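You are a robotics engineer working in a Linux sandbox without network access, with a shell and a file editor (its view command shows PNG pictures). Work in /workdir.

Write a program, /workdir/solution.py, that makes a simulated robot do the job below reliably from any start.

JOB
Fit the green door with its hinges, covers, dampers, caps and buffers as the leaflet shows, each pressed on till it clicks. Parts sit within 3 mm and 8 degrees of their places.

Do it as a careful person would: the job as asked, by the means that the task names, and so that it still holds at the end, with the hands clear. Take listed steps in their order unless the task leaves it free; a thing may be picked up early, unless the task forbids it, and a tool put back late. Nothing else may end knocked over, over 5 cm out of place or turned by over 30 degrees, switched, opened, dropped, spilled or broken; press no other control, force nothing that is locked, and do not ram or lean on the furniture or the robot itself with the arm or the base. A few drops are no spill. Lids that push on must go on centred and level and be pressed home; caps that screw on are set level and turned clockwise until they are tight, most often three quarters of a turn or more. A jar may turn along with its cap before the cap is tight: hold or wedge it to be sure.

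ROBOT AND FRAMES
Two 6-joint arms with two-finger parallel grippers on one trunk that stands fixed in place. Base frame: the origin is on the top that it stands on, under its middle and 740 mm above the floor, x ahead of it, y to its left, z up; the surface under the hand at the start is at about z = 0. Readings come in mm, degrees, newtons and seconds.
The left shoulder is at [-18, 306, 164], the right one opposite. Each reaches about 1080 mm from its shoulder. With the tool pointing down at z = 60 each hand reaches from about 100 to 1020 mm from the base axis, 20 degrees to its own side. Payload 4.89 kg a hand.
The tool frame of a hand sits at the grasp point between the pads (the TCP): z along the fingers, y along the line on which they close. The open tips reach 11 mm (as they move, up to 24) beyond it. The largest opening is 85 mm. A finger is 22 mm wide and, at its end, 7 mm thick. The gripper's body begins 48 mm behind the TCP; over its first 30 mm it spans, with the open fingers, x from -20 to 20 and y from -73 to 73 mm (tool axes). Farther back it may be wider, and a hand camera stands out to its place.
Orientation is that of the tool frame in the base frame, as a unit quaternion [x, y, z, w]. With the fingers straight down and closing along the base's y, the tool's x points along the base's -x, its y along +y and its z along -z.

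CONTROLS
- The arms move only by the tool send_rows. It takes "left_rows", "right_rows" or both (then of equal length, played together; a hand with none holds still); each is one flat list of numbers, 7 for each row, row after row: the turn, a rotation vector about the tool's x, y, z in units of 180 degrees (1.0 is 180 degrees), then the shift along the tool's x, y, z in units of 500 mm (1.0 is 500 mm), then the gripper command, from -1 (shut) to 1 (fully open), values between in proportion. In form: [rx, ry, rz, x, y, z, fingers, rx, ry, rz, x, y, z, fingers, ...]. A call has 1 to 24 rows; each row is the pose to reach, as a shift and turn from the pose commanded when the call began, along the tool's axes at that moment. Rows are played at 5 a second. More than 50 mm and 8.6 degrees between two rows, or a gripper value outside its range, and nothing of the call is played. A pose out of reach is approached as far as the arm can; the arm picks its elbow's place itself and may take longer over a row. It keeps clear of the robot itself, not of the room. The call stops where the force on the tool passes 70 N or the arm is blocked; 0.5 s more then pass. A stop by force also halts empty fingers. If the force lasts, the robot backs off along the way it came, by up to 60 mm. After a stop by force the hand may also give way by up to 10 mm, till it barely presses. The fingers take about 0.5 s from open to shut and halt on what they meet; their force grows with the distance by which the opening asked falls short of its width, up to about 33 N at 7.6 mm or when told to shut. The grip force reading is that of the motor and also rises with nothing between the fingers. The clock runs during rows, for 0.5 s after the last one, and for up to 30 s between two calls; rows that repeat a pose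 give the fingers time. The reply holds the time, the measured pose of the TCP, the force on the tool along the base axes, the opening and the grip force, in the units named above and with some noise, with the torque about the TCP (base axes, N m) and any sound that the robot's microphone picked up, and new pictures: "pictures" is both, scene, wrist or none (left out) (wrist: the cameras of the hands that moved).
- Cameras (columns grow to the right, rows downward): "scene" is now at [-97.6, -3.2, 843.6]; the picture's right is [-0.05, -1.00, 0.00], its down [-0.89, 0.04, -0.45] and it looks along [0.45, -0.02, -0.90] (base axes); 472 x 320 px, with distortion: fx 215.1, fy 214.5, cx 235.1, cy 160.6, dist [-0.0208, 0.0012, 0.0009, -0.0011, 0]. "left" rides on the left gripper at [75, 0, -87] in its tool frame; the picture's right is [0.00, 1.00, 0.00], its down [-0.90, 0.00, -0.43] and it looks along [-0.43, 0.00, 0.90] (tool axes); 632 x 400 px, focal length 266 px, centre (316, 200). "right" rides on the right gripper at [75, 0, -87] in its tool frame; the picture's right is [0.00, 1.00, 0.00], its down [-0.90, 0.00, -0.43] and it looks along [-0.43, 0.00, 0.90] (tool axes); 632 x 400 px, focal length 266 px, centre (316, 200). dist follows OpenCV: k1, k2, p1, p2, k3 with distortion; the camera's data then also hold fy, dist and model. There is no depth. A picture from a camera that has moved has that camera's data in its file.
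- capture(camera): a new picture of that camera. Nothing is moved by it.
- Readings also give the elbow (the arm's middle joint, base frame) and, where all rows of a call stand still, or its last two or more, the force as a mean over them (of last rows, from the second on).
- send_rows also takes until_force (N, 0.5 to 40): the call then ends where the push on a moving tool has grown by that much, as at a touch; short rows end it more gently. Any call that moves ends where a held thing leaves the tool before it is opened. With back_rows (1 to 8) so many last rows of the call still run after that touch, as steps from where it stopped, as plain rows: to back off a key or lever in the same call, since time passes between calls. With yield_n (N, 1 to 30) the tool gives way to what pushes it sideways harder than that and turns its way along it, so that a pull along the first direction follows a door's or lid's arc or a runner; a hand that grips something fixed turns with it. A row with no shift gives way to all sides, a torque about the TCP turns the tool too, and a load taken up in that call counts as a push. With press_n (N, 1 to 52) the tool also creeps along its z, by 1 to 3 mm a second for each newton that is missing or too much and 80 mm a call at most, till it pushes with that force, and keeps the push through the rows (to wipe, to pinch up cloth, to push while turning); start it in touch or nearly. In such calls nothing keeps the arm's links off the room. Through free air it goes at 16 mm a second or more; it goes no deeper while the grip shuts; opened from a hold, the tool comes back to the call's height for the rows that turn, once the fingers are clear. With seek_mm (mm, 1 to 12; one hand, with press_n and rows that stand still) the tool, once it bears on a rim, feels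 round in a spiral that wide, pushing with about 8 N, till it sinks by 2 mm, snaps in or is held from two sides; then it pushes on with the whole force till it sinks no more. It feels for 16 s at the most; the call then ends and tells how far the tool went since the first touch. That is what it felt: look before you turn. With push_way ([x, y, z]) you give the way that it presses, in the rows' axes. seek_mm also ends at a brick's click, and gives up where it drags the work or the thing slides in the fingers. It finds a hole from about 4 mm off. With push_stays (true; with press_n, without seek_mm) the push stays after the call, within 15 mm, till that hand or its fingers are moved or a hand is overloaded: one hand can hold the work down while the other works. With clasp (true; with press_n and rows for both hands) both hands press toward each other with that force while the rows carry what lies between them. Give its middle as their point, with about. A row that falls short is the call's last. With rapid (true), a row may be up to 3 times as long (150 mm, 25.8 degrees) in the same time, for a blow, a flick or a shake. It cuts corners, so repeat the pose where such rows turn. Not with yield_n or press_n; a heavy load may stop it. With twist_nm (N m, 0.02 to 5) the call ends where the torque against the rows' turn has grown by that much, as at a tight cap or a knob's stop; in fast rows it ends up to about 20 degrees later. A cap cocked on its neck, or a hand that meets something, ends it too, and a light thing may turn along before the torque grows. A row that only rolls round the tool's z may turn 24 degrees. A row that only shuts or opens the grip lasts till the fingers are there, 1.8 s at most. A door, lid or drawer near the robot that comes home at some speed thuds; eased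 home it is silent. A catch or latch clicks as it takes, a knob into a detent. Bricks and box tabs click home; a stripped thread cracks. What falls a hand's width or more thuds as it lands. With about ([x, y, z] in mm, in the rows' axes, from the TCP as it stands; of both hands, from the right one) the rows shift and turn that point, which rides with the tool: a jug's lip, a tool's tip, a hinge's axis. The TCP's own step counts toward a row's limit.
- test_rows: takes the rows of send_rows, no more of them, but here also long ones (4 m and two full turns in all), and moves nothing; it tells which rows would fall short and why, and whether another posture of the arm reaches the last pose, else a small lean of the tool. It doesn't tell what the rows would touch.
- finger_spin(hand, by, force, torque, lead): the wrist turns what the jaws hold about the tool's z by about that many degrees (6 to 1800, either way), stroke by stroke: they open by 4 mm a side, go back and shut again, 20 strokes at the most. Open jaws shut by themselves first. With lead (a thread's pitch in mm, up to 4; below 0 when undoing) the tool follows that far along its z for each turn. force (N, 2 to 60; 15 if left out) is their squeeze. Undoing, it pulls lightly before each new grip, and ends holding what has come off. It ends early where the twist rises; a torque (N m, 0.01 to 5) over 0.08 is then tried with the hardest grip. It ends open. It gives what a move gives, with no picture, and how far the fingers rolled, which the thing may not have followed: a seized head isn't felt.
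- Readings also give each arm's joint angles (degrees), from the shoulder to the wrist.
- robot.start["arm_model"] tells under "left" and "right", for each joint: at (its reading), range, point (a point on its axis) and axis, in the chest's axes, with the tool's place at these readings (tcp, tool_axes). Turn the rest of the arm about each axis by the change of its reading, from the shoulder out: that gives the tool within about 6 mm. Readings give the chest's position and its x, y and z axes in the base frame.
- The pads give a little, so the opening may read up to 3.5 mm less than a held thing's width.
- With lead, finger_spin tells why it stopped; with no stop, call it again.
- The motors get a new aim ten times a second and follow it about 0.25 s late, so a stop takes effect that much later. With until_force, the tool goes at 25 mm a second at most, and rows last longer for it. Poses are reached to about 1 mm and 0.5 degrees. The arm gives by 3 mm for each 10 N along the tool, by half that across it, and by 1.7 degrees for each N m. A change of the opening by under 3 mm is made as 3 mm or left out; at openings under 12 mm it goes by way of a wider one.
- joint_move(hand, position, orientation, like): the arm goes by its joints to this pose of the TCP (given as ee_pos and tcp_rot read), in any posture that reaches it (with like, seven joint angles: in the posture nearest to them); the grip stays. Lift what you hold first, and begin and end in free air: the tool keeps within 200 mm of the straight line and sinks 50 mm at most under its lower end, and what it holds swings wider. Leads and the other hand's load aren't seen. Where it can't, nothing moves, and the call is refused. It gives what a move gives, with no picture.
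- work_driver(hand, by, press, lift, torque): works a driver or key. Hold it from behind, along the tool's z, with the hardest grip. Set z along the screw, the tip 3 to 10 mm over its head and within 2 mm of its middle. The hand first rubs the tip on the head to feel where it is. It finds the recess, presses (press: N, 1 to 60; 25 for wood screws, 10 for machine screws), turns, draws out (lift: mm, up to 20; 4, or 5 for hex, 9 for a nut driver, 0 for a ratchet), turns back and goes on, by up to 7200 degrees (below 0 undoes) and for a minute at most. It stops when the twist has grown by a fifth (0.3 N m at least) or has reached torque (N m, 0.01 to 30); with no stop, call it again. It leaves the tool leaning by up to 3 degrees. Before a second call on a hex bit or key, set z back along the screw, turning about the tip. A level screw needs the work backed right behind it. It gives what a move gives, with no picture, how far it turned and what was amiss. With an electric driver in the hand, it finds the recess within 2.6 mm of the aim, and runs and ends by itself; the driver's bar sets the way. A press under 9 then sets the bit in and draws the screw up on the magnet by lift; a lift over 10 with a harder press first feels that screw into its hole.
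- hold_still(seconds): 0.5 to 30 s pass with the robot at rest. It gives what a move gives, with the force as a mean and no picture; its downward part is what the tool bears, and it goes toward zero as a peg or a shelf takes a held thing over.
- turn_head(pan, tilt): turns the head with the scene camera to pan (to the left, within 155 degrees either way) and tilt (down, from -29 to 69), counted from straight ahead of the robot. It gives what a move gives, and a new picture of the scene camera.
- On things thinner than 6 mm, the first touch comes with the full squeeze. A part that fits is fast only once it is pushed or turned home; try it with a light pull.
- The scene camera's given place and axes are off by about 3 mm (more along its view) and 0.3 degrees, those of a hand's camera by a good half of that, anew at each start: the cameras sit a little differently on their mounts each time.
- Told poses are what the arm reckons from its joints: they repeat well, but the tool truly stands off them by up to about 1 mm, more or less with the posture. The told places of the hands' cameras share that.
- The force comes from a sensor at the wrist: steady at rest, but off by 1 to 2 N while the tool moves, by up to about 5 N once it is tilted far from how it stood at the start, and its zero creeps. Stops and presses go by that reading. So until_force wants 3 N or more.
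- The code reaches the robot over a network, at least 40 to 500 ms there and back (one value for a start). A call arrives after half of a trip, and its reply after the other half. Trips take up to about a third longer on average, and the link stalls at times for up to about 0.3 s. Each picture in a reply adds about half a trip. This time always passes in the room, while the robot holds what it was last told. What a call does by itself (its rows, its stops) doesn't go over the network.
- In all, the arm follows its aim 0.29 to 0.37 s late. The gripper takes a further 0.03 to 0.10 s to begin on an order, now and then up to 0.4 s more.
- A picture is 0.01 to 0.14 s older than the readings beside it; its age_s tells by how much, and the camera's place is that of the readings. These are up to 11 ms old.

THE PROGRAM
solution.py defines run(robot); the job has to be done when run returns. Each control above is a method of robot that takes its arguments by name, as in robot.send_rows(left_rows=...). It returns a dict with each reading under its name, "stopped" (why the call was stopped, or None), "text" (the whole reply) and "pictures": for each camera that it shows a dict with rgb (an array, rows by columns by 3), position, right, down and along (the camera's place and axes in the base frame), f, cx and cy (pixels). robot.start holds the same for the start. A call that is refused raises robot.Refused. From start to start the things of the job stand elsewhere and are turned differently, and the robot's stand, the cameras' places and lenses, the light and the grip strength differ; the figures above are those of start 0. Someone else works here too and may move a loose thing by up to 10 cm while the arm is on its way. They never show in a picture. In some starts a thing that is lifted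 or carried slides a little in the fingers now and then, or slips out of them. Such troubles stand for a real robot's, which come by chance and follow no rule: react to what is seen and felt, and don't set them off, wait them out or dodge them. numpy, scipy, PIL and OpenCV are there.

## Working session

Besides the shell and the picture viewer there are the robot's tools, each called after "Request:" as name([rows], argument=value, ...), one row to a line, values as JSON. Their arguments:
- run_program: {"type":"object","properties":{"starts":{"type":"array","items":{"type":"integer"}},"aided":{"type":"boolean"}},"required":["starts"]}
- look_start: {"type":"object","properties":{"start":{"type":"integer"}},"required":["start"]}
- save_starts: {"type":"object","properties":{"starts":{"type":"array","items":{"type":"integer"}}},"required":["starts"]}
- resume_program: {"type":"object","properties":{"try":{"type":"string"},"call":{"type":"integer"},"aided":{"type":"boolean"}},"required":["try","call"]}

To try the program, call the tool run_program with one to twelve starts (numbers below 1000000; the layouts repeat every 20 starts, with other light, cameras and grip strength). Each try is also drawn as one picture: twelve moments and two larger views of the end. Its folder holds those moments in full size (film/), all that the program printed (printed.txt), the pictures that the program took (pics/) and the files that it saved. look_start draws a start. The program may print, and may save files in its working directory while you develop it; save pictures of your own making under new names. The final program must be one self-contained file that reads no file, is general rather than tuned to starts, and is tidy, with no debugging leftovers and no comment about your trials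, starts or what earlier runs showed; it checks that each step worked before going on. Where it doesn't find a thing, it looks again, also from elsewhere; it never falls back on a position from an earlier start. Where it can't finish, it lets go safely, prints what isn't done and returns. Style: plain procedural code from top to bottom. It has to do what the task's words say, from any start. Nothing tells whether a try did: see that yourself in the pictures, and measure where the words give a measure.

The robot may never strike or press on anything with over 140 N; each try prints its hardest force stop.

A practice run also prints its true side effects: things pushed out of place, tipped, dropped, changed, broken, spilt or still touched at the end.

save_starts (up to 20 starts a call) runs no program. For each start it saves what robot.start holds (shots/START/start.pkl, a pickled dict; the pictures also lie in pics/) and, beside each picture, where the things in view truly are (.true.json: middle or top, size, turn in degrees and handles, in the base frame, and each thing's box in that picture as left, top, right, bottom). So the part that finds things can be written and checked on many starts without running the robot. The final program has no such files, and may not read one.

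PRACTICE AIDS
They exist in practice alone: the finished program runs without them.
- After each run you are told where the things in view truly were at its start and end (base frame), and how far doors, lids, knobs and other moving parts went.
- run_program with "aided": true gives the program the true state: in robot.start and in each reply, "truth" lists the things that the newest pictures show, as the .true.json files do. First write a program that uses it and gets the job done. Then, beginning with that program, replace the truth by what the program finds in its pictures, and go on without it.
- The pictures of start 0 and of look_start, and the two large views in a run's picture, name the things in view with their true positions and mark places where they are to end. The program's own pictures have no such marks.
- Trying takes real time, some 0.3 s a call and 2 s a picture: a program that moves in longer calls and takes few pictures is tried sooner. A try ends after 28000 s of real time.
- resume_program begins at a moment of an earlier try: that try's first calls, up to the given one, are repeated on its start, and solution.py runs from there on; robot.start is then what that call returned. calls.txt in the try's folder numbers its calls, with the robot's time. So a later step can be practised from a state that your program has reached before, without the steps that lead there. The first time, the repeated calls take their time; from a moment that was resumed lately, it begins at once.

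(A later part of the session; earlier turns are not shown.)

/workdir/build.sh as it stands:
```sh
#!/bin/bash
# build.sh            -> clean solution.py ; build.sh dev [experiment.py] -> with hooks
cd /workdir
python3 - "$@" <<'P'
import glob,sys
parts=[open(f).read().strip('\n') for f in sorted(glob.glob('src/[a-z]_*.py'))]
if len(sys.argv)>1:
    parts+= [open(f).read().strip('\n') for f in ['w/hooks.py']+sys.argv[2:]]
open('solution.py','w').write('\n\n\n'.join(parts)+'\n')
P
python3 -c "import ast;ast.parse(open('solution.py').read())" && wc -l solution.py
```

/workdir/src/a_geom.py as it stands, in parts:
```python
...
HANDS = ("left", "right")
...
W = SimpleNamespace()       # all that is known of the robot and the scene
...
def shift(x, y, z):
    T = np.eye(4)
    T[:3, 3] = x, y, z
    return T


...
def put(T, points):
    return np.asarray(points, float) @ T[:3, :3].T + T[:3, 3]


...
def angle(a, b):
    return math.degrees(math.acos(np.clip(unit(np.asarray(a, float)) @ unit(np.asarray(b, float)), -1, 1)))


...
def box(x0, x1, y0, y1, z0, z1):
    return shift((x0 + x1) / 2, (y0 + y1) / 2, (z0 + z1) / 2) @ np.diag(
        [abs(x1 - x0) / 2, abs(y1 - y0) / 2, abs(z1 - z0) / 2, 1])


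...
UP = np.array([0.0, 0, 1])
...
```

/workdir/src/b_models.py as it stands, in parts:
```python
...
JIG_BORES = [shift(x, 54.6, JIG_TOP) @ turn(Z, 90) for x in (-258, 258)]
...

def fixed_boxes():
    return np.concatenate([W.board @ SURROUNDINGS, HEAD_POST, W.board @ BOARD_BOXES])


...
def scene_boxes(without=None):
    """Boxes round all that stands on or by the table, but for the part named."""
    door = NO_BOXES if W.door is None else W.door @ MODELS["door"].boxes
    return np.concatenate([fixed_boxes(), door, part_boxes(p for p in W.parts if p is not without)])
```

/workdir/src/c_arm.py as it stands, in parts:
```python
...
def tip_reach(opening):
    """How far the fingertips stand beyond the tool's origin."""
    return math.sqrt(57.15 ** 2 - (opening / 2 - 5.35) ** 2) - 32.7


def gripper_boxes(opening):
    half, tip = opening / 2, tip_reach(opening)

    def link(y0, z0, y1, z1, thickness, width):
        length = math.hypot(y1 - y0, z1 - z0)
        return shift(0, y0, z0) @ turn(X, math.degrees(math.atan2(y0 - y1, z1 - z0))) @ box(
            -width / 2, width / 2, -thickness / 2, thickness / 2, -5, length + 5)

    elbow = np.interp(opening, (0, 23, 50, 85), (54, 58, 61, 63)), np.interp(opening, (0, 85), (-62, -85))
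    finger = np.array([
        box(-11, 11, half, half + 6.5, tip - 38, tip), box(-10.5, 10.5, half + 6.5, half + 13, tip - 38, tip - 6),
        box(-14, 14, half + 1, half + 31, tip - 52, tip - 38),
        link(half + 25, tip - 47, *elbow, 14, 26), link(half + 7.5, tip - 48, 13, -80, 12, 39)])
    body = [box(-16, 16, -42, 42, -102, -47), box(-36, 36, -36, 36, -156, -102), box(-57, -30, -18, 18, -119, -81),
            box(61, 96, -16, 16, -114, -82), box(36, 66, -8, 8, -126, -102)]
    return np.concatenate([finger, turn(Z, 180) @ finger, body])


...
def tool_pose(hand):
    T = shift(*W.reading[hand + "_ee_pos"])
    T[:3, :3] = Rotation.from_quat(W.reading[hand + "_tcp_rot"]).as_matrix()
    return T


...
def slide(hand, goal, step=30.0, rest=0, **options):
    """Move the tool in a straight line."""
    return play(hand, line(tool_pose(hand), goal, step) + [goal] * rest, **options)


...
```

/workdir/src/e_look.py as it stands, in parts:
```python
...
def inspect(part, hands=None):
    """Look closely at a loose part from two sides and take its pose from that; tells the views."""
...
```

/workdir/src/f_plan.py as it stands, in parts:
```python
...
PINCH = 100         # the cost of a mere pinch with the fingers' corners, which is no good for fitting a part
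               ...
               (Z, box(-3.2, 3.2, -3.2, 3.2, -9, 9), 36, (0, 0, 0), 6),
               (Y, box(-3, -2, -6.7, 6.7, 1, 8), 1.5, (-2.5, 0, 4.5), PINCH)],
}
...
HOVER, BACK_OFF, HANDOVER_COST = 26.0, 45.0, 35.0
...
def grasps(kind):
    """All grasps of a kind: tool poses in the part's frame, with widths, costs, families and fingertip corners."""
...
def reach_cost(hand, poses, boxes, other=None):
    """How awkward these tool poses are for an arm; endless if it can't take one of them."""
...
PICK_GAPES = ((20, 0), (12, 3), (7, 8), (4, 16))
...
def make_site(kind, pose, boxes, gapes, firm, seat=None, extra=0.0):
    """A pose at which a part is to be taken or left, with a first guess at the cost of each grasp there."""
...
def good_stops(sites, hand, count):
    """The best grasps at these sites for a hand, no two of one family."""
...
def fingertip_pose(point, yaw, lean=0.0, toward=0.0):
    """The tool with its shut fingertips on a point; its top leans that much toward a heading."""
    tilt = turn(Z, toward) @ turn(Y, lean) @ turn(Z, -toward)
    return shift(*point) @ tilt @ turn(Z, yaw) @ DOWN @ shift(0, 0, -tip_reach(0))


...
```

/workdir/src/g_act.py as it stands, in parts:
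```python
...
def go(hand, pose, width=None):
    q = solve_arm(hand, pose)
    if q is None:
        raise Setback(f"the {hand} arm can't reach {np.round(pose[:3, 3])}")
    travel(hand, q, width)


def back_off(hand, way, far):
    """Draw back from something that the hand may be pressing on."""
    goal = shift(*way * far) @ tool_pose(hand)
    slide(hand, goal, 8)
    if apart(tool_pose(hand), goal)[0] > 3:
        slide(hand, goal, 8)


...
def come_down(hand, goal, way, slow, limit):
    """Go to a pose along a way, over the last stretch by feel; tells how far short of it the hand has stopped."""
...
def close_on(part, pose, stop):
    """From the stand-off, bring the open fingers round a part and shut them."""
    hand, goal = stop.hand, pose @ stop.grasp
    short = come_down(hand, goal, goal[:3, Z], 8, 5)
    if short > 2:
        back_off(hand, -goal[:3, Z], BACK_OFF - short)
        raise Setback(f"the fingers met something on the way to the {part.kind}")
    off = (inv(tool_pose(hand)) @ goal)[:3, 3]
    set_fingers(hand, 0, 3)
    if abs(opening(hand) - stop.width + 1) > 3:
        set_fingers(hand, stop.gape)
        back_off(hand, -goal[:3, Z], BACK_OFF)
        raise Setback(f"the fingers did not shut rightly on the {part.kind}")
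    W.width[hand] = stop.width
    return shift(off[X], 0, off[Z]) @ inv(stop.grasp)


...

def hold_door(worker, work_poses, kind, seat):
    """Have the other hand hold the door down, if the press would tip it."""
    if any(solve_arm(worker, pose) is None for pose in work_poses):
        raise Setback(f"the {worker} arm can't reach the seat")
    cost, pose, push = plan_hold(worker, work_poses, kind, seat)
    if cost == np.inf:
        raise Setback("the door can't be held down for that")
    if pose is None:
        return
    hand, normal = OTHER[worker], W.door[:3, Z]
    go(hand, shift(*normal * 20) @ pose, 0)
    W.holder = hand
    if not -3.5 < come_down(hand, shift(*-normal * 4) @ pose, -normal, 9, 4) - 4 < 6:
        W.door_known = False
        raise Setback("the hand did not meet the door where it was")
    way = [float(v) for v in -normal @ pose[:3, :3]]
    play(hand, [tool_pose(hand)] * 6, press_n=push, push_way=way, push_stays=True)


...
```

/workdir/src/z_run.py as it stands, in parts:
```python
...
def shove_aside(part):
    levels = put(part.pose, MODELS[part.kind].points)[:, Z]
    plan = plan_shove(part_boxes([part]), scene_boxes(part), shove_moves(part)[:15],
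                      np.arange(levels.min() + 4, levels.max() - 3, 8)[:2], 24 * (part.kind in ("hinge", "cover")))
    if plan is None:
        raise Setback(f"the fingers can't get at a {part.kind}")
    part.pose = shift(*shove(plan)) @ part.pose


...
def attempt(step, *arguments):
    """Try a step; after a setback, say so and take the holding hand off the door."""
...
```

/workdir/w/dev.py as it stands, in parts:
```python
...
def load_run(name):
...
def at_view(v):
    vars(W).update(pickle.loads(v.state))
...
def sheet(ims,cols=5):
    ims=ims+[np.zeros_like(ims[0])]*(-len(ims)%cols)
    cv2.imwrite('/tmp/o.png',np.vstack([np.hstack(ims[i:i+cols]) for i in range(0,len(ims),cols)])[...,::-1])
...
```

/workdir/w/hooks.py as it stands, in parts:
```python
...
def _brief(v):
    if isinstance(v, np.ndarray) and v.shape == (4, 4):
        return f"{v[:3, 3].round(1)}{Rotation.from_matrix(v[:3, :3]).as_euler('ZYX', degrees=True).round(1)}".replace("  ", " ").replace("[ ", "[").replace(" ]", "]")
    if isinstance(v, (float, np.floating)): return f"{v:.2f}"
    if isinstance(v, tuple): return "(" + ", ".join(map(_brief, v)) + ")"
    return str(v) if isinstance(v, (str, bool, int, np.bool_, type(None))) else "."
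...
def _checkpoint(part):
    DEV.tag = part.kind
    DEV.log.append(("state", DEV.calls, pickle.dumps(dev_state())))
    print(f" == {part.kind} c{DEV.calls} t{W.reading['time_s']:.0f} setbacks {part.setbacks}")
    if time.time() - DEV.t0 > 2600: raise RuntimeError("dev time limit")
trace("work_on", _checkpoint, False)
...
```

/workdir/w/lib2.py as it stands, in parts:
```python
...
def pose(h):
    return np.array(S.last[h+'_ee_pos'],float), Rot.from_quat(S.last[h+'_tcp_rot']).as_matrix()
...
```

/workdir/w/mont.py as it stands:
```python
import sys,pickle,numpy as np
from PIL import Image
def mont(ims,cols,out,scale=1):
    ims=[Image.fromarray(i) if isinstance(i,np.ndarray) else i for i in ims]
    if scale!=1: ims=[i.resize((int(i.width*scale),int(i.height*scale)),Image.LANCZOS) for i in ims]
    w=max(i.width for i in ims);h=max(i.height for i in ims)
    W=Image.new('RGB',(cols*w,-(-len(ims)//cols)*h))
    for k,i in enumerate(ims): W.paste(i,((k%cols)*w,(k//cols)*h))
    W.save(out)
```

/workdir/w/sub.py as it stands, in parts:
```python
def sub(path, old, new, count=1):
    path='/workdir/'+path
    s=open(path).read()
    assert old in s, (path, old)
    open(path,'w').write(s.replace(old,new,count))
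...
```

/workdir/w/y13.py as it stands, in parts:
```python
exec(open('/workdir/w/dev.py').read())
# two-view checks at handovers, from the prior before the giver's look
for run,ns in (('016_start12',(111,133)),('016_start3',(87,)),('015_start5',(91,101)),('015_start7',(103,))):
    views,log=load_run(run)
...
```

View /tmp/o.png

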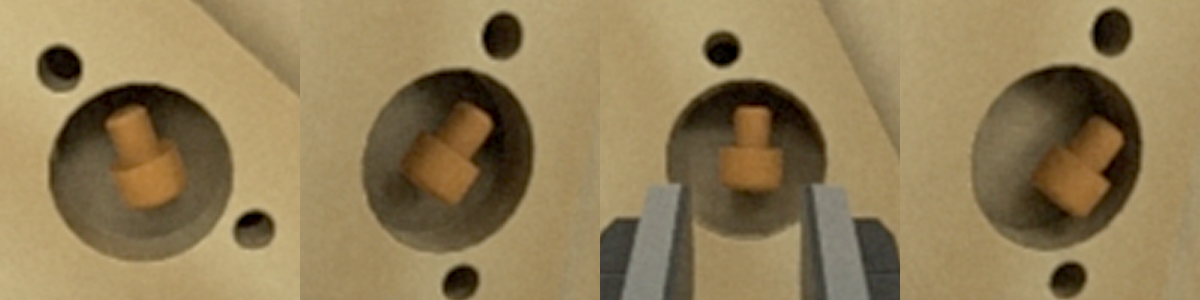

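```bash
cd /workdir && cat > /tmp/e.py <<'E'
exec(open('/workdir/w/sub.py').read())
sub('src/c_arm.py','box(-10.5, 10.5, half + 6.5, half + 13, tip - 38, tip - 6)','box(-8, 8, half + 6.5, half + 13, tip - 38, tip - 6)')
sub('src/f_plan.py','(Y, box(-3, -2, -6.7, 6.7, 1, 8), 1.5, (-2.5, 0, 4.5), PINCH)','(Y, box(-2.5, -1.5, -6.8, 6.8, 2, 6), 1.5, (-2, 0, 4), PINCH)')
sub('src/b_models.py','def fixed_boxes():','''def bore_round(pose):
    """The middle of the jig's bore that a small part at this pose has sunk into, or None."""
    bores = (W.board @ np.array(JIG_BORES))[:, :3, 3]
    return next((bore for bore in bores if norm(pose[:3, 3] - bore + 6 * UP) < 12 and pose[Z, 3] < bore[Z]), None)


def fixed_boxes():''')
sub('src/g_act.py','''    off = (inv(tool_pose(hand)) @ goal)[:3, 3]
''','''    if bore_round(pose) is not None:
        slide(hand, shift(0, 0, -5) @ goal, 0.8, until_force=4)
    off = (inv(tool_pose(hand)) @ goal)[:3, 3]
''')
sub('src/g_act.py','def hold_door(','''def roll_buffer(part, goal):
    """Roll a buffer that lies on its side toward a point, under the shut fingertips."""
    top, across = put(part.pose, (-6.85, 0, 4)), part.pose[:3, Y]
    way = (goal - top) * (1, 1, 0)
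    yaw = math.degrees(math.atan2(across[Y], across[X]))
    poses = {(hand, a): fingertip_pose(top - way / 2, yaw + a) for hand in HANDS for a in (0, 180)}
    hand, a = min(poses, key=lambda key: reach_cost(key[0], [poses[key]], scene_boxes(part)))
    go(hand, shift(0, 0, 25) @ poses[hand, a], 0)
    come_down(hand, shift(0, 0, -3) @ poses[hand, a], -UP, 8, 3)
    slide(hand, shift(*way + across * (way @ across)) @ tool_pose(hand), 1.5, rest=2)
    slide(hand, shift(0, 0, 5) @ tool_pose(hand), 1)
    back_off(hand, UP, BACK_OFF)


def hold_door(''')
sub('src/z_run.py','''        if plan is None:
            return shove_aside(part)
''','''        if plan is None:
            bore = bore_round(part.pose) if part.kind == "buffer" else None
            return shove_aside(part) if bore is None else roll_buffer(part, bore)
''')
E
python3 /tmp/e.py; cat > /tmp/p3.py <<'E'
exec(open('/workdir/w/dev.py').read())
views,log=load_run('016_start3')
at_view(views[96])
p=[p for p in W.parts if p.kind=='buffer' and p.seat is None][0]
P=p.pose.copy(); P=P@shift(0,.1,1.2)
g=grasps('buffer')
for dy in 0,1.5,3,5:
  for dz in -6,-4,-2,0,3,6:
    p.pose=P@shift(0,dy,dz)
    site=make_site('buffer',p.pose,scene_boxes(p),PICK_GAPES,False)
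    st=sorted(good_stops([site],'right',3),key=lambda s:s[0])
    if st:
        c,s=st[0]; T=s.pose@s.grasp
        low=min((put(T,(x,0,tip_reach(s.width))) for x in (-11,11)),key=lambda v:v[2])
        print(f"{dy},{dz}: c{c:.0f} w{s.width:.0f} t{angle(T[:3,2],-UP):.0f} low{put(inv(p.pose),low).round(1)}",end=' | ')
    else: print(dy,dz,'none',end=' | ')
  print()
E
python3 /tmp/p3.py
```

```text
0,-6: c144 w14 t30 low[-0.6  0.   3.7] | 0,-4: c150 w14 t30 low[-0.5  0.   6.6] | 0,-2: c142 w14 t30 low[-0.6  0.   4.3] | 0,0: c142 w14 t30 low[-0.6  0.   4.3] | 0 3 none | 0 6 none | 
1.5 -6 none | 1.5 -4 none | 1.5 -2 none | 1.5 0 none | 1.5 3 none | 1.5 6 none | 
3 -6 none | 3 -4 none | 3 -2 none | 3 0 none | 3 3 none | 3 6 none | 
5 -6 none | 5 -4 none | 5 -2 none | 5 0 none | 5 3 none | 5 6 none | 
```

```bash
cd /workdir && sed -i 's/time.time() - DEV.t0 > 2600/time.time() - DEV.t0 > 3400/' w/hooks.py && cat > w/x4.py <<'E'
_fit_parts = fit_parts
def fit_parts():
    inside = [p for p in W.parts if p.kind == "buffer" and p.pose is not None and bore_round(p.pose) is not None]
    if not inside:
        return _fit_parts()
    part = inside[0]
    bore = bore_round(part.pose)
    def say(t):
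        views = inspect(part)
        print(t, "bore centre in buffer frame", put(inv(part.pose), bore).round(1), _brief(part.pose))
        return views
    say("start")
    attempt(roll_buffer, part, put(part.pose, (0, 6, 8)))
    for k in range(6):
        views = say(f"try {k}")
        if bore_round(part.pose) is None:
            break
        attempt(put_aside, part, views)
E
./build.sh dev w/x4.py
```

```text
2487 solution.py
```

Request:
run_program(starts=[3,0,1], aided=true)

```text
start 3: the program ran to its end; ended at 172 s after 87 calls; force stops 0; side effects: none; picture: runs/018_start3/film.png
truly, at the start (base frame, mm): green cupboard door middle [330.0, 90.0, 25.0], turned -90.0 degrees; cup hinge middle [530.0, 430.0, 19.0], turned -87.0 degrees; cup hinge middle [350.0, -301.0, 15.0], turned 18.0 degrees; cup cover middle [273.0, 478.0, 13.0], turned 26.0 degrees; cup cover middle [212.0, -149.0, 11.0], turned 55.0 degrees; hinge damper middle [317.0, 354.0, 20.0], turned 89.0 degrees; hinge damper middle [301.0, -179.0, 20.0], turned -134.0 degrees; arm cap middle [341.0, 443.0, 15.0], turned 113.0 degrees; arm cap middle [261.0, -249.0, 15.0], turned -7.0 degrees; door buffer middle [418.0, -170.0, 19.0], turned 136.0 degrees; leaflet middle [625.0, 90.0, 133.0], turned -90.0 degrees; leaflet middle [559.0, -750.0, 133.0], turned -90.0 degrees; hinge parts board middle [365.0, 90.0, 13.0], turned -90.0 degrees; pad plate middle [395.0, -625.0, 5.0], turned -90.0 degrees; spares block middle [225.0, -575.0, 8.0], turned -90.0 degrees; new rubber mount middle [203.0, -595.0, 28.0], turned -90.0 degrees
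truly, at the end (base frame, mm): green cupboard door middle [330.0, 90.0, 25.0], turned -90.0 degrees; cup hinge middle [530.0, 430.0, 19.0], turned -87.0 degrees; cup hinge middle [350.0, -301.0, 15.0], turned 18.0 degrees; cup cover middle [273.0, 478.0, 13.0], turned 26.0 degrees; cup cover middle [212.0, -149.0, 11.0], turned 55.0 degrees; hinge damper middle [317.0, 354.0, 20.0], turned 89.0 degrees; hinge damper middle [301.0, -179.0, 20.0], turned -134.0 degrees; arm cap middle [341.0, 443.0, 15.0], turned 113.0 degrees; arm cap middle [261.0, -249.0, 15.0], turned -7.0 degrees; door buffer middle [266.0, 317.0, 16.0], turned -90.0 degrees; leaflet middle [625.0, 90.0, 133.0], turned -90.0 degrees; hinge parts board middle [365.0, 90.0, 13.0], turned -90.0 degrees; pad plate middle [395.0, -625.0, 5.0], turned -90.0 degrees; leaflet middle [559.0, -750.0, 133.0], turned -90.0 degrees
solution.py:2422: UserWarning: Gimbal lock detected. Setting third angle to zero since it is not possible to uniquely determine all angles.
  print(f"  [{W.reading['time_s']:.0f} c{DEV.calls} v{len(DEV.views)-1}] {name} {after(r, b, *a, **k) if after else _brief(r)}")
solution.py:2481: UserWarning: Gimbal lock detected. Setting third angle to zero since it is not possible to uniquely determine all angles.
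  say("start")
start bore centre in buffer frame [-6.2 -0.6  2.2] [416.9 -169.8  18.8][61.1 90.  0.]
solution.py:2484: UserWarning: Gimbal lock detected. Setting third angle to zero since it is not possible to uniquely determine all angles.
  views = say(f"try {k}")
try 0 bore centre in buffer frame [-6.2 -0.7  1.7] [417.1 -169.4  18.8][60.5 90.  0.]
try 1 bore centre in buffer frame [ 15.9 251.9  11. ] [333.7 69.3 40.9][-157.8  89.9  -0.]
Not fitted: hinge, hinge, cover, cover, damper, damper, cap, cap, buffer, buffer.
dev: sim 172.1 real 230 cpu 27 views 28

start 0: the program ran to its end; ended at 838 s after 479 calls; force stops 0; side effects: none; picture: runs/018_start0/film.png
truly, at the start (base frame, mm): green cupboard door middle [329.0, -35.0, 25.0], turned 91.0 degrees; cup hinge middle [187.0, 265.0, 17.0], turned 67.0 degrees; cup hinge middle [489.0, -292.0, 26.0], turned 91.0 degrees; cup cover middle [273.0, 358.0, 13.0], turned -137.0 degrees; cup cover middle [315.0, -402.0, 12.0], turned 145.0 degrees; hinge damper middle [375.0, 283.0, 20.0], turned -178.0 degrees; hinge damper middle [188.0, -291.0, 12.0], turned -28.0 degrees; arm cap middle [475.0, 324.0, 15.0], turned -91.0 degrees; arm cap middle [228.0, -370.0, 15.0], turned 169.0 degrees; door buffer middle [478.0, -394.0, 16.0], turned 90.0 degrees; leaflet middle [625.0, -10.0, 133.0], turned -90.0 degrees; hinge parts board middle [365.0, -10.0, 13.0], turned -90.0 degrees; new rubber mount middle [293.0, -695.0, 28.0], turned -90.0 degrees; new rubber mount middle [248.0, -695.0, 28.0], turned -90.0 degrees; new rubber mount middle [203.0, -695.0, 28.0], turned -90.0 degrees; cracked rubber mount middle [293.0, -655.0, 28.0], turned -90.0 degrees
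truly, at the end (base frame, mm): green cupboard door middle [334.0, -38.0, 25.0], turned 89.0 degrees; cup hinge middle [226.0, -151.0, 41.0], turned 89.0 degrees; cup hinge middle [232.0, 79.0, 41.0], turned 89.0 degrees; cup cover middle [272.0, 78.0, 39.0], turned -91.0 degrees; cup cover middle [267.0, -152.0, 39.0], turned 87.0 degrees; hinge damper middle [236.0, 79.0, 58.0], turned 89.0 degrees; hinge damper middle [230.0, -151.0, 58.0], turned 89.0 degrees; arm cap middle [198.0, 80.0, 53.0], turned -92.0 degrees; arm cap middle [192.0, -150.0, 53.0], turned -92.0 degrees; door buffer middle [410.0, 118.0, 34.0], turned 33.0 degrees; hinge parts board middle [366.0, -10.0, 13.0], turned -90.0 degrees; leaflet middle [625.0, -10.0, 133.0], turned -90.0 degrees; cracked rubber mount middle [293.0, -655.0, 28.0], turned -90.0 degrees
Setback: a cover is not where it was thought to be.
solution.py:2422: UserWarning: Gimbal lock detected. Setting third angle to zero since it is not possible to uniquely determine all angles.
  print(f"  [{W.reading['time_s']:.0f} c{DEV.calls} v{len(DEV.views)-1}] {name} {after(r, b, *a, **k) if after else _brief(r)}")
Setback: the fingers did not shut rightly on the buffer.
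Setback: a buffer is not where it was thought to be.
Setback: neither hand can get a view of [ 74. 323.   8.].
Setback: neither hand can get a view of [ 74. 323.   8.].
Setback: neither hand can get a view of [ 74. 323.   8.].
Setback: neither hand can get a view of [ 74. 323.   8.].
Setback: neither hand can get a view of [ 74. 323.   8.].
Setback: neither hand can get a view of [ 74. 323.   8.].
Setback: neither hand can get a view of [ 74. 323.   8.].
Setback: neither hand can get a view of [ 74. 323.   8.].
Setback: neither hand can get a view of [ 74. 323.   8.].
Setback: neither hand can get a view of [ 74. 323.   8.].
Setback: neither hand can get a view of [ 74. 323.   8.].
Setback: neither hand can get a view of [ 74. 323.   8.].
Setback: neither hand can get a view of [ 74. 323.   8.].
Setback: neither hand can get a view of [ 74. 323.   8.].
Setback: neither hand can get a view of [ 74. 323.   8.].
Not fitted: buffer.
dev: sim 838.0 real 1457 cpu 84 views 110

start 1: the program ran to its end; ended at 1490 s after 701 calls; force stops 0; side effects: none; picture: runs/018_start1/film.png
truly, at the start (base frame, mm): green cupboard door middle [256.0, 58.0, 25.0], turned -53.0 degrees; cup hinge middle [428.0, 342.0, 26.0], turned 25.0 degrees; cup hinge middle [421.0, -220.0, 26.0], turned 87.0 degrees; cup cover middle [262.0, 431.0, 12.0], turned 46.0 degrees; cup cover middle [161.0, -274.0, 11.0], turned 60.0 degrees; hinge damper middle [443.0, 438.0, 20.0], turned 134.0 degrees; hinge damper middle [198.0, -180.0, 20.0], turned 13.0 degrees; arm cap middle [184.0, 409.0, 15.0], turned 130.0 degrees; arm cap middle [245.0, -335.0, 15.0], turned 46.0 degrees; leaflet middle [575.0, 40.0, 133.0], turned -90.0 degrees; hinge parts board middle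 [315.0, 40.0, 13.0], turned -90.0 degrees; cracked rubber mount middle [243.0, -605.0, 28.0], turned -90.0 degrees; new rubber mount middle [243.0, -645.0, 28.0], turned -90.0 degrees; pad plate middle [345.0, -675.0, 5.0], turned -90.0 degrees; leaflet middle [509.0, -800.0, 133.0], turned -90.0 degrees; spares block middle [175.0, -625.0, 8.0], turned -90.0 degrees
truly, at the end (base frame, mm): green cupboard door middle [256.0, 60.0, 25.0], turned -54.0 degrees; cup hinge middle [274.0, 215.0, 41.0], turned -54.0 degrees; cup hinge middle [408.0, 28.0, 41.0], turned -54.0 degrees; cup cover middle [375.0, 4.0, 39.0], turned 126.0 degrees; cup cover middle [241.0, 191.0, 39.0], turned -55.0 degrees; hinge damper middle [271.0, 212.0, 58.0], turned -55.0 degrees; hinge damper middle [405.0, 25.0, 58.0], turned -54.0 degrees; arm cap middle [435.0, 47.0, 53.0], turned 125.0 degrees; arm cap middle [301.0, 234.0, 53.0], turned 125.0 degrees; door buffer middle [104.0, 146.0, 34.0], turned 140.0 degrees; hinge parts board middle [317.0, 40.0, 13.0], turned -90.0 degrees; leaflet middle [575.0, 40.0, 133.0], turned -90.0 degrees
Setback: the fingers met something on the way to the cover.
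Setback: the fingers met something on the way to the cover.
Setback: the buffer has slipped from the fingers.
Setback: the buffer has not clicked.
All parts are fitted.
dev: sim 1490.2 real 2819 cpu 126 views 135
```

```bash
cd /workdir && cat w/lg.sh; grep -v "^$" runs/018_start3/log.txt | cut -c1-220 | tail -22; echo; w/lg.sh 018_start0 "." 200 | awk '/== buffer/{f=1} f' | head -60
```

```text
#!/bin/bash
# lg.sh RUN pattern
grep -E "$2" /workdir/runs/$1/log.txt | sed -E 's/^ +//; s/ c[0-9]+ v/ v/; s/\. /\ /g; s/\.\]/]/g; s/-0([] ])/0\1/g; s/ +/ /g; s/true-mine\(tool\)/err/' | cut -c1-${3:-170}
  [63 c41 v19] calibrate 0.75 door [329.8 90.2 34.1][-90.2 -0.  -0.1] rise 0.3
  [63 c41 v19] take_stock hin[ 349. -302.   14.] hin[530. 430.  18.] cov[ 211. -149.   12.] cov[273. 479.  13.] dam[ 300. -179.   20.] dam[318. 354.  20.] cap[ 260. -249.   16.] cap[341. 444.  15.] buf[266. 317.  16.] bu
  [83 c45 v21] inspect buffer r [416.9 -169.8  18.8][61.1 90.  0.] moved 1.9 m0.60
start bore centre in buffer frame [-6.2 -0.6  2.2] [416.9 -169.8  18.8][61.1 90.  0.]
  [99 c52 v21] come_down l short 2.7
  [113 c60 v23] inspect buffer r [417.1 -169.4  18.8][60.5 90.  0.] moved 0.5 m0.57
try 0 bore centre in buffer frame [-6.2 -0.7  1.7] [417.1 -169.4  18.8][60.5 90.  0.]
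  [113 c60 v23] plan_carry buffer ASIDE c160 r w14/18 t30 at [-27.   0.   8.] room 38 -> r w14/26 t30 at [-27.   0.   8.] room 0 [335.  70.] cpu 6
  [138 c68 v24] come_down r short -0.2
  [142 c70 v24] close_on o12.8 f[ 1. -1.  0.]
  [152 c75 v25] check_hand 0.66 o12.8 d[-0.1 0.1 -0.1][-0. 0. -0.] true-mine(tool) [-0.3  0.5 -0.6]
  [161 c80 v25] come_down r short 1.6
  [168 c86 v27] inspect buffer r [333.7 69.3 40.9][-157.8  89.9  -0.] moved 1.9 m0.74
try 1 bore centre in buffer frame [ 15.9 251.9  11. ] [333.7 69.3 40.9][-157.8  89.9  -0.]
Not fitted: hinge, hinge, cover, cover, damper, damper, cap, cap, buffer, buffer.
dev: sim 172.1 real 230 cpu 27 views 28

== buffer c394 t680 setbacks 0
[687 v93] inspect buffer l [174 315.2 6.8][105.6 90 0] moved 2.2 m0.65
[687 v93] plan_carry buffer to seat c97 l w8/28 t60 at [-19 0 -23] room 0 -> r w14/26 t30 at [-4 0 26] room 0 lift 3 [ 403 -199] HANDOVER cpu 13
[713 v94] come_down l short 0.0
Setback: the fingers did not shut rightly on the buffer.
== buffer c408 t718 setbacks 1
Setback: a buffer is not where it was thought to be.
== buffer c412 t722 setbacks 2
[733 v100] search_part [74.1 323.5 7.8][-102.8 63.6 17.2]
Setback: neither hand can get a view of [ 74 323 8].
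== buffer c422 t739 setbacks 3
Setback: neither hand can get a view of [ 74 323 8].
== buffer c422 t739 setbacks 0
[747 v102] inspect buffer r [478.3 -394.4 15.8][-15.5 90 -180] moved 27.6 m0.53
[747 v102] plan_carry buffer to seat c49 r w8/28 t0 at [-20 0 -15] room 0 -> l w14/26 t0 at [0 0 24] room 0 lift 3 [411 117] HANDOVER cpu 9
[766 v103] come_down r short -0.3
[768 v103] close_on o7.2 f[0 0 0]
[780 v105] check_hand 0.40x2 o7.2 d[1 0.8 0.8][0 0 0] err [-0.6 1.1 -1.7]
[788 v105] come_down l short -0.7
[790 v105] close_on o12.8 f[-1 4 -2]
[799 v106] check_hand 0.48 o13.3 d[0 0.2 -4.4][0 0 0] err [ 1.8 0.4 -3.2]
[799 v106] track_door 0.80 d[0.5 0.1 0][0 0 0]
[799 v106] plan_leave l w14/26 t0 at [0 0 27] room 0
[799 v106] hold_door None
[802 v108] check_hand 0.44 o13.3 d[0 -0.1 0][0 0 0] err [ 1.9 -0.4 -3.4]
[802 v108] track_door 0.71 d[-0.2 0 0][0 0 0]
[810 v108] come_down l short 7.4
<c462> stopped in row 3 (left hand): it sank and bears again, or is held from two sides; the commanded pose is now the measured one | time_s: 815.8 left_ee_pos: [408.9, 117.1, 58.1] left_tcp_rot: [0.9
[816 v108] feel_in moved [-2.4 -1.1 -8.6]
[827 v108] press -3.2->-3.3 f[-6 4 29] clicks 0
[834 v109] confirm buffer DONE clicked True
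== buffer c477 t834 setbacks 4
Setback: neither hand can get a view of [ 74 323 8].
== buffer c478 t836 setbacks 5
Setback: neither hand can get a view of [ 74 323 8].
== buffer c479 t838 setbacks 6
Setback: neither hand can get a view of [ 74 323 8].
== buffer c479 t838 setbacks 7
Setback: neither hand can get a view of [ 74 323 8].
== buffer c479 t838 setbacks 8
Setback: neither hand can get a view of [ 74 323 8].
== buffer c479 t838 setbacks 9
Setback: neither hand can get a view of [ 74 323 8].
== buffer c479 t838 setbacks 10
Setback: neither hand can get a view of [ 74 323 8].
== buffer c479 t838 setbacks 11
Setback: neither hand can get a view of [ 74 323 8].
== buffer c479 t838 setbacks 12
Setback: neither hand can get a view of [ 74 323 8].
== buffer c479 t838 setbacks 13
Setback: neither hand can get a view of [ 74 323 8].
== buffer c479 t838 setbacks 14
Setback: neither hand can get a view of [ 74 323 8].
== buffer c479 t838 setbacks 15
Setback: neither hand can get a view of [ 74 323 8].
== buffer c479 t838 setbacks 16
Setback: neither hand can get a view of [ 74 323 8].
Not fitted: buffer.
dev: sim 838.0 real 1457 cpu 84 views 110
```

```bash
cd /workdir && cat src/e_look.py
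```

```text
# ---------------------------------------------------------------- looking round

def view_pose(hand, target, distance, yaw, pitch=0.0, roll=0.0):
    """The tool pose that shows the target from that far, clear of the fingers; from above if it doesn't lean."""
    spot = put(W.camera[hand], distance * unit(np.array([0, -0.2, 1])))
    return shift(*target) @ turn(Z, yaw) @ turn(Y, pitch + 14) @ turn(X, roll) @ DOWN @ shift(*-spot)


LEANS = ((-14, 0), (-35, 0), (10, 0), (28, 0), (-14, 25), (-14, -25))


def look_at(hand, target, distance, earlier=(), spread=30, twist=0, leans=LEANS):
    """Take a picture of a place, if it can be `spread` degrees aside and `twist` round from the earlier views."""
    start, extra, boxes = posture(hand), hand_balls(opening(hand), W.load[hand]), scene_boxes()
    other = standing_balls(OTHER[hand]) if W.holder == OTHER[hand] else base_balls(OTHER[hand])
    sides = [camera_pose(view)[:3, 3] - target for view in earlier]
    choices = []
    for yaw, lean, farther in itertools.product(range(0, 360, 20), leans, (1, 1.3)):
        pose = view_pose(hand, target, distance * farther, yaw, *lean)
        q = solve_arm(hand, pose)
        if q is not None:
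            eye = put(pose, W.camera[hand][:3, 3])
            likeness = sum(max(0, spread - angle(side, eye - target)) for side in sides)
            likeness += sum(max(0, twist - angle(view.tool[:3, X], pose[:3, X])) for view in earlier) / 2
            cost = np.abs((q - start) * (1.5, 1, 1, 1, 1, 0.6)).max() + 8 * likeness + 300 * (farther - 1)
            choices.append((cost + 1.5 * norm(np.subtract(lean, leans[0])), q, eye))
    large = boxes[norm(boxes[:, :3, :3], axis=(1, 2)) > 60]
    clear = (q for _, q, eye in sorted(choices, key=lambda choice: choice[0])
             if not behind_boxes(np.array([target + 14 * UP]), eye, large)[0] and arm_gap(hand, q, extra, boxes, other) > 14)
    for q in itertools.islice(clear, 3):
        with contextlib.suppress(Setback):
            travel(hand, q)
            return take_view(hand)
    raise NoView(f"the {hand} hand can't get a view of {np.round(target)}")


def near_hand(point):
    return "left" if point[Y] > W.board[Y, 3] else "right"


def lookers(point):
    """The hands whose cameras may be sent to a point, the nearer one first."""
    return [hand for hand in (near_hand(point), OTHER[near_hand(point)]) if W.load[hand] is None]


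def look_round(hands, target, distance, count, spread=35):
    """Pictures of a place from several sides, by the first of the hands that can take them."""
    views = []
    for hand in hands:
        with contextlib.suppress(NoView):
            while len(views) < count:
                views.append(look_at(hand, target, distance, views, spread))
    if not views:
        raise NoView(f"neither hand can get a view of {np.round(target)}")
    return views


def glance(hand, pose):
    """A picture from higher up and aside, with the hand turned as it is at that pose."""
    extra, boxes = hand_balls(opening(hand), W.load[hand]), scene_boxes()
    for x, y, up in (-60, 0, 70), (-35, 0, 60), (0, 45, 50), (0, -45, 50), (0, 0, 60):
        q = solve_arm(hand, shift(0, 0, up) @ pose @ shift(x, y, 0))
        if q is not None and arm_gap(hand, q, extra, boxes, standing_balls(OTHER[hand])) > 12:
            travel(hand, q)
            break
    return take_view(hand)


def survey(spots, distance=320):
    """Look down at these places, given in the board's axes."""
    views = []
    for x, y in spots:
        target = put(W.board, (x, y, JIG_TOP))
        with contextlib.suppress(NoView):
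            views.append(look_at(lookers(target)[0], target, distance, leans=((5, 0), (-14, 0), (20, 0))))
    return views


SURVEY = [(side * x, y) for side in (-1, 1)
          for x, y in ((20, 0), (210, 100), (400, 100), (400, -110), (210, -110), (300, 0))]


def sink(points, heights, tilt=None):
    """How a thing settles on what is at these heights under its points, given from its centre of weight.

    Gives its tilt toward x and y and its rise, and the heights that are left.
    """
    plane = points * (1, 1, 0) + UP
    move = linprog((0, 0, 1), -plane, heights, bounds=[(tilt and -tilt, tilt)] * 2 + [(None, None)]).x
    return move, heights + plane @ move


def door_bearing():
    """The points of the door's underside, in its own x and y, that rest on the board."""
    under = ground_grid(np.eye(4), 180, 95, 5).reshape(-1, 3)
    heights = clearances(put(W.door, under) * (1, 1, 0) + 30 * UP, W.board @ MODELS["board"].boxes)
    return under[sink(under, np.minimum(heights, 30))[1] < 0.25, :2]


def settled(part, pose):
    """The pose in which a part would come to rest, if it were let go at that one."""
    model = MODELS[part.kind]
    ground = np.concatenate([ground_boxes()[:2], blinds(part)])
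    for _ in range(3):
        centre, points = put(pose, model.boxes[0][:3, 3]), put(pose, np.concatenate([model.at, model.points]))
        (x, y, rise), _ = sink(points - centre, clearances(points, boxes_near(ground, centre, 70)), 0.07)
        pose = shift(*centre + rise * UP) @ spin(np.degrees((y, -x, 0))) @ shift(*-centre) @ pose
    return pose


def set_door(pose):
    W.door = pose
    for part in W.parts:
        if part.seat is not None:
            part.pose = pose @ part.seat


BOARD_SHADOW = 0.6                      # the shadow at its foot makes the board seem that much lower
FLAT = (0, 0, 0, 1e7, 1e7, 0)           # springs that keep a thing's tilt
LEVEL = (0, 0, 1e5, 1e7, 1e7, 0)        # and its height too


def find_board(views):
    rough = rough_board(views)
    level = shift(*W.board[:2, 3], 0) @ turn(Z, heading(W.board))
    door = NO_BOXES if W.door is None else W.door @ MODELS["door"].boxes
    fits = [fit(MODELS["board"], start, views, (9, 7) + COARSE, door, (start, LEVEL))
            for start in (level, rough) if start is not None]
    W.board = max(fits, key=lambda found: found[1])[0]


def find_door(views):
    """Find the door anew in views from high up; tells whether it was found."""
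    rough = rough_door(views)
    if rough is None:
        return False
    whole = assembly()
    fits = [fit(whole, rough @ turn(Z, a), views, (12, 9) + COARSE) for a in (0, 180)]
    pose, score = max(fits, key=lambda found: found[1])
    if score > 0.3:
        set_door(pose)
    return score > 0.3


def balance_colours(views):
    """Take the colour cast out of each hand's camera, by the known tints of the board."""
    grid = ground_grid(W.board @ shift(0, 0, BOARD_TOP + 1), 390, 140, 10).reshape(-1, 3)
    for hand in HANDS:
        seen = [(view, grid[in_sight(view, grid, scene_boxes())]) for view in views if view.camera == hand]
        colours = [sample(view.image, project(view, points)[0]) for view, points in seen if len(points)]
        if colours:
            red, yellow = np.median(tints(np.concatenate(colours)), 1)
            gains = np.exp([0.18 - red, 0, yellow - 0.43]).astype(np.float32)
            W.gains[hand] = W.gains[hand] * gains
            for view, _ in seen:
                view.image *= gains


def calibrate(views):
    """Learn from near views of the door how the hands' cameras truly sit."""
    for hand in HANDS[::-1]:
        cup = min((put(W.door, cup[:3, 3]) for cup in CUPS), key=lambda p: norm(p - W.shoulder[hand]))
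        near = []
        for distance in 140, 140, 140, 200:
            near.append(look_at(hand, cup, distance, near, 40, 60))
        views = views + near
    door, score = fit(MODELS["door"], W.door, views, COARSE + COARSE, calibrate=True)
    board, _ = fit(MODELS["board"], W.board, views, COARSE, door @ MODELS["door"].boxes, (W.board, FLAT))
    W.board = shift(0, 0, -board[Z, 3]) @ board
    W.rise = shift(0, 0, -board[Z, 3] - BOARD_SHADOW)
    set_door(W.rise @ door)
    return score


def track_door(views, seat=None):
    """Take the door's place from near views of it; it keeps its height and tilt unless it has plainly rocked."""
    whole, loose = assembly(), part_boxes(p for p in W.parts if p.seat is None)
    pose, score = fit(whole, W.door, views, (12, 9) + COARSE, loose, (W.door, LEVEL))
    rocked = pose
    for _ in range(3):
        rocked, better = fit(whole, rocked, views, (9,) + COARSE, loose, (rocked, (0, 0, 3, 30, 30, 0)))
    if better > score + (0.03 if len(views) > 1 else 0.1) and angle(rocked[:3, Z], pose[:3, Z]) > 0.5:
        pose, score = rocked, better
    if seat is not None:
        keep = np.add(LEVEL, (1, 1, 0, 0, 0, 300))
        pose, near = fit(assembly(seat[:3, 3], 75), pose, views, FINE, loose, (pose, keep))
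        score = min(score, near + 0.1)
    if score < 0.4:
        W.door_known = False
        raise Setback("the door is not where it was")
    set_door(pose)
    return score


def search_door():
    """Look for the door from high up, then take its place from near by."""
    views = survey([(-60, 0), (60, 0), (0, -110)], 340)
    if not find_door(views):
        views += survey(SURVEY)
        find_board(views)
        if not find_door(views):
            raise Setback("the door can't be found")
    for cup in CUPS:
        target = put(W.door, cup[:3, 3])
        views += look_round(lookers(target), target, 170, 2, 45)
    set_door(fit(assembly(), W.door, views, COARSE, part_boxes(p for p in W.parts if p.seat is None))[0])
    W.door_known = True


def refine(part, start, views, reaches=COARSE):
    """Fit a loose part to the views, at rest on the ground if that fits about as well: (pose, score)."""
    model = MODELS[part.kind]
    pose, score = fit(model, start, views, reaches, blinds(part))
    rest = settled(part, pose) if part.kind != "hinge" and score > 0.2 else None
    if rest is not None and differs(part.kind, rest, pose) < 7:
        rest, other = fit(model, rest, views, COARSE[1:], blinds(part), (rest, LEVEL), np.eye(4))
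        if other > score - 0.12:
            pose, score = rest, other
    if part.kind == "buffer":
        x, y, _ = (-UP if abs(pose[Z, Z]) < 0.9 else start[:3, X]) @ pose[:3, :3]
        pose = pose @ turn(Z, math.degrees(math.atan2(y, x)))
    return pose, score


def inspect(part, hands=None):
    """Look closely at a loose part from two sides and take its pose from that; tells the views."""
    def judge(start):
        pose, score = refine(part, start, views, (8, 6) + COARSE)
        expected = part.lying is not None and not part.misses and differs(part.kind, pose, part.pose) < 4
        return pose, max(merit(part.kind, pose, score, views, part), 0.85 * score * expected)

    target = middle_of(part)
    views = look_round(hands or lookers(target), target, 110 + MODELS[part.kind].radius, 2)
    pose, value = judge(part.pose)
    if value < 0.6 or part.kind != "hinge":
        other, _ = locate(part.kind, put(pose if value > 0.3 else part.pose, SEARCH[part.kind][0]), views, part)
        if other is not None:
            pose, value = max((pose, value), judge(other), key=lambda found: found[1])
    others = part_boxes(p for p in W.parts if p is not part)
    if value < 0.38 or box_gap(pose @ MODELS[part.kind].boxes, others) < -5:
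        part.pose, part.near = None, target
        part.misses.append(target)
        raise Setback(f"a {part.kind} is not where it was thought to be")
    part.pose, part.misses = pose, []
    return views


def check_hand(hand, *views):
    """See how the part sits between the fingers now; the first view is the hand's own.

    One camera can't tell a shift along its line of sight, so a part that has plainly moved is taken to have slid down.
    """
    check_grip(hand)
    part, tool = W.load[hand], views[0].tool
    model, alone = MODELS[part.kind], [SimpleNamespace(**{**vars(view), "boxes": view.bare}) for view in views]
    guess = tool @ part.in_hand
    middle = put(guess, model.middle)
    x, _, z = (middle - camera_pose(views[0])[:3, 3]) @ tool[:3, :3]
    sight = shift(*middle - tool[:3, 3]) @ tool @ turn(Y, math.degrees(math.atan2(x, z)))

    def fit_from(move, reaches, firm):
        start = sight @ move @ inv(sight) @ guess
        springs = firm, 10, 4 * firm if len(views) == 1 else firm, 1e4, 4 * firm + 200 * (part.kind == "buffer"), 1e4
        return fit(model, start, alone, reaches, hold=(start, springs), axes=sight)

    pose, score = fit_from(np.eye(4), COARSE[3:], 15)
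    down = unit(-sight[Z, :3] * (1, 0, 1))
    moves = [shift(*down * far) for far in (0, 2.5, 5, 8)] + [shift(across, 0, 0) for across in (-5, -2.5, 2.5, 5)]
    for move, degrees in itertools.product(moves, (0,) if part.kind == "buffer" else (0, -12, 12)):
        other, better = fit_from(move @ turn(Y, degrees), COARSE[2:], 2)
        better -= 0.08 + 0.006 * apart(other, guess)[1]
        if better > score:
            pose, score = other, better
    move = inv(sight) @ pose @ inv(guess) @ sight
    if len(views) == 1 and move[X, 3] * np.sign(down[X]) > 2 and abs(down[X]) > 0.4:
        deeper = move[X, 3] * down[Z] / down[X]
        pose, score = fit_from(shift(0, 0, deeper - move[Z, 3]) @ move, FINE, 15)
    part.in_hand = inv(tool) @ pose
    return score


def new_part(kind):
    return SimpleNamespace(kind=kind, pose=None, in_hand=None, seat=None, lying=None, near=None, misses=[],
                           clicked=False, presses=0, setbacks=0)


def middle_of(part):
    return put(part.pose, MODELS[part.kind].middle)


def spot_parts(kind, views, frame, half_x, half_y, count):
    """The likeliest poses of parts of that kind in an area, apart from those that are known."""
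    boxes, found, sure = MODELS[kind].boxes, [], []
    misses = [point for part in W.parts if part.kind == kind for point in part.misses]
    for seed in find_seeds(kind, views, frame, half_x, half_y, 4 + 3 * count):
        taken = np.concatenate([part_boxes(W.parts)] + [pose @ boxes for pose in sure])
        if len(sure) < count and point_gaps(seed, taken).min(initial=99) > 6:
            pose, value = locate(kind, seed, views)
            if value > 0.28 and box_gap(pose @ boxes, taken) > -5:
                value *= 0.7 ** sum(norm(put(pose, MODELS[kind].middle) - point) < 15 for point in misses)
                found.append((pose, value))
                if value > 0.5:
                    sure.append(pose)
    poses = []
    for pose, value in sorted(found, key=lambda f: -f[1]):
        if value > 0.28 and all(box_gap(pose @ boxes, other @ boxes) > -3 for other in poses):
            poses.append(pose)
    return poses[:count]


def find_parts(views):
    """Give a place to each part that has none, as far as these views show one."""
    for kind in "damper", "hinge", "cover", "cap", "buffer":
        lost = [p for p in W.parts if p.kind == kind and p.pose is None and p.in_hand is None]
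        if lost:
            for part, pose in zip(lost, spot_parts(kind, views, W.board @ shift(0, -40, 0), 540, 290, len(lost))):
                part.pose = pose


def search_part(part):
    """Look for a part round where it was last, then all over, then all over from other places."""
    if part.near is not None and len(part.misses) < 3:
        target = np.r_[part.near[:2], JIG_TOP]
        with contextlib.suppress(NoView):
            views = look_round(lookers(target), target, 260, 4)
            part.pose = next(iter(spot_parts(part.kind, views, shift(*target[:2], 0), 180, 180, 1)), None)
    if part.pose is None:
        find_parts(survey(SURVEY))
    if part.pose is None:
        spots = [(side * x, y) for side in (-1, 1) for y, row in ((-250, (450, 280, 90)), (-60, (90, 280, 470)),
                                                                  (150, (470, 280, 90))) for x in row]
        find_parts(survey(spots + W.random.uniform(-35, 35, (len(spots), 2)), 250))
    if part.pose is None:
        part.setbacks += 3
        raise Setback(f"a {part.kind} can't be found")
```

```bash
cd /workdir && cat > /tmp/p4.py <<'E'
exec(open('/workdir/w/dev.py').read())
views,log=load_run('018_start0')
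for n in range(92,101):
    v=views[n]
    print(n,v.camera,v.time,[(o.get('centre')) for o in (v.truth or []) if 'buffer' in o['name']])
ims=[cv2.resize((255*(views[n].rgb/255.)**.7).astype(np.uint8),(474,300)) for n in (93,94,95,96,99,100)]
sheet(ims,3)
E
python3 /tmp/p4.py
```

```text
92 left 684.7 [[174.0, 315.0, 7.0]]
93 left 687.2 [[174.0, 315.0, 7.0]]
94 left 704.7 [[174.0, 315.0, 7.0]]
95 left 719.5 [[73.0, 324.0, 7.0]]
96 left 721.6 [[73.0, 324.0, 7.0]]
97 left 723.4 [[73.0, 324.0, 7.0]]
98 left 726.0 [[73.0, 324.0, 7.0]]
99 left 729.3 [[73.0, 324.0, 7.0]]
100 left 733.0 [[73.0, 324.0, 7.0]]
```

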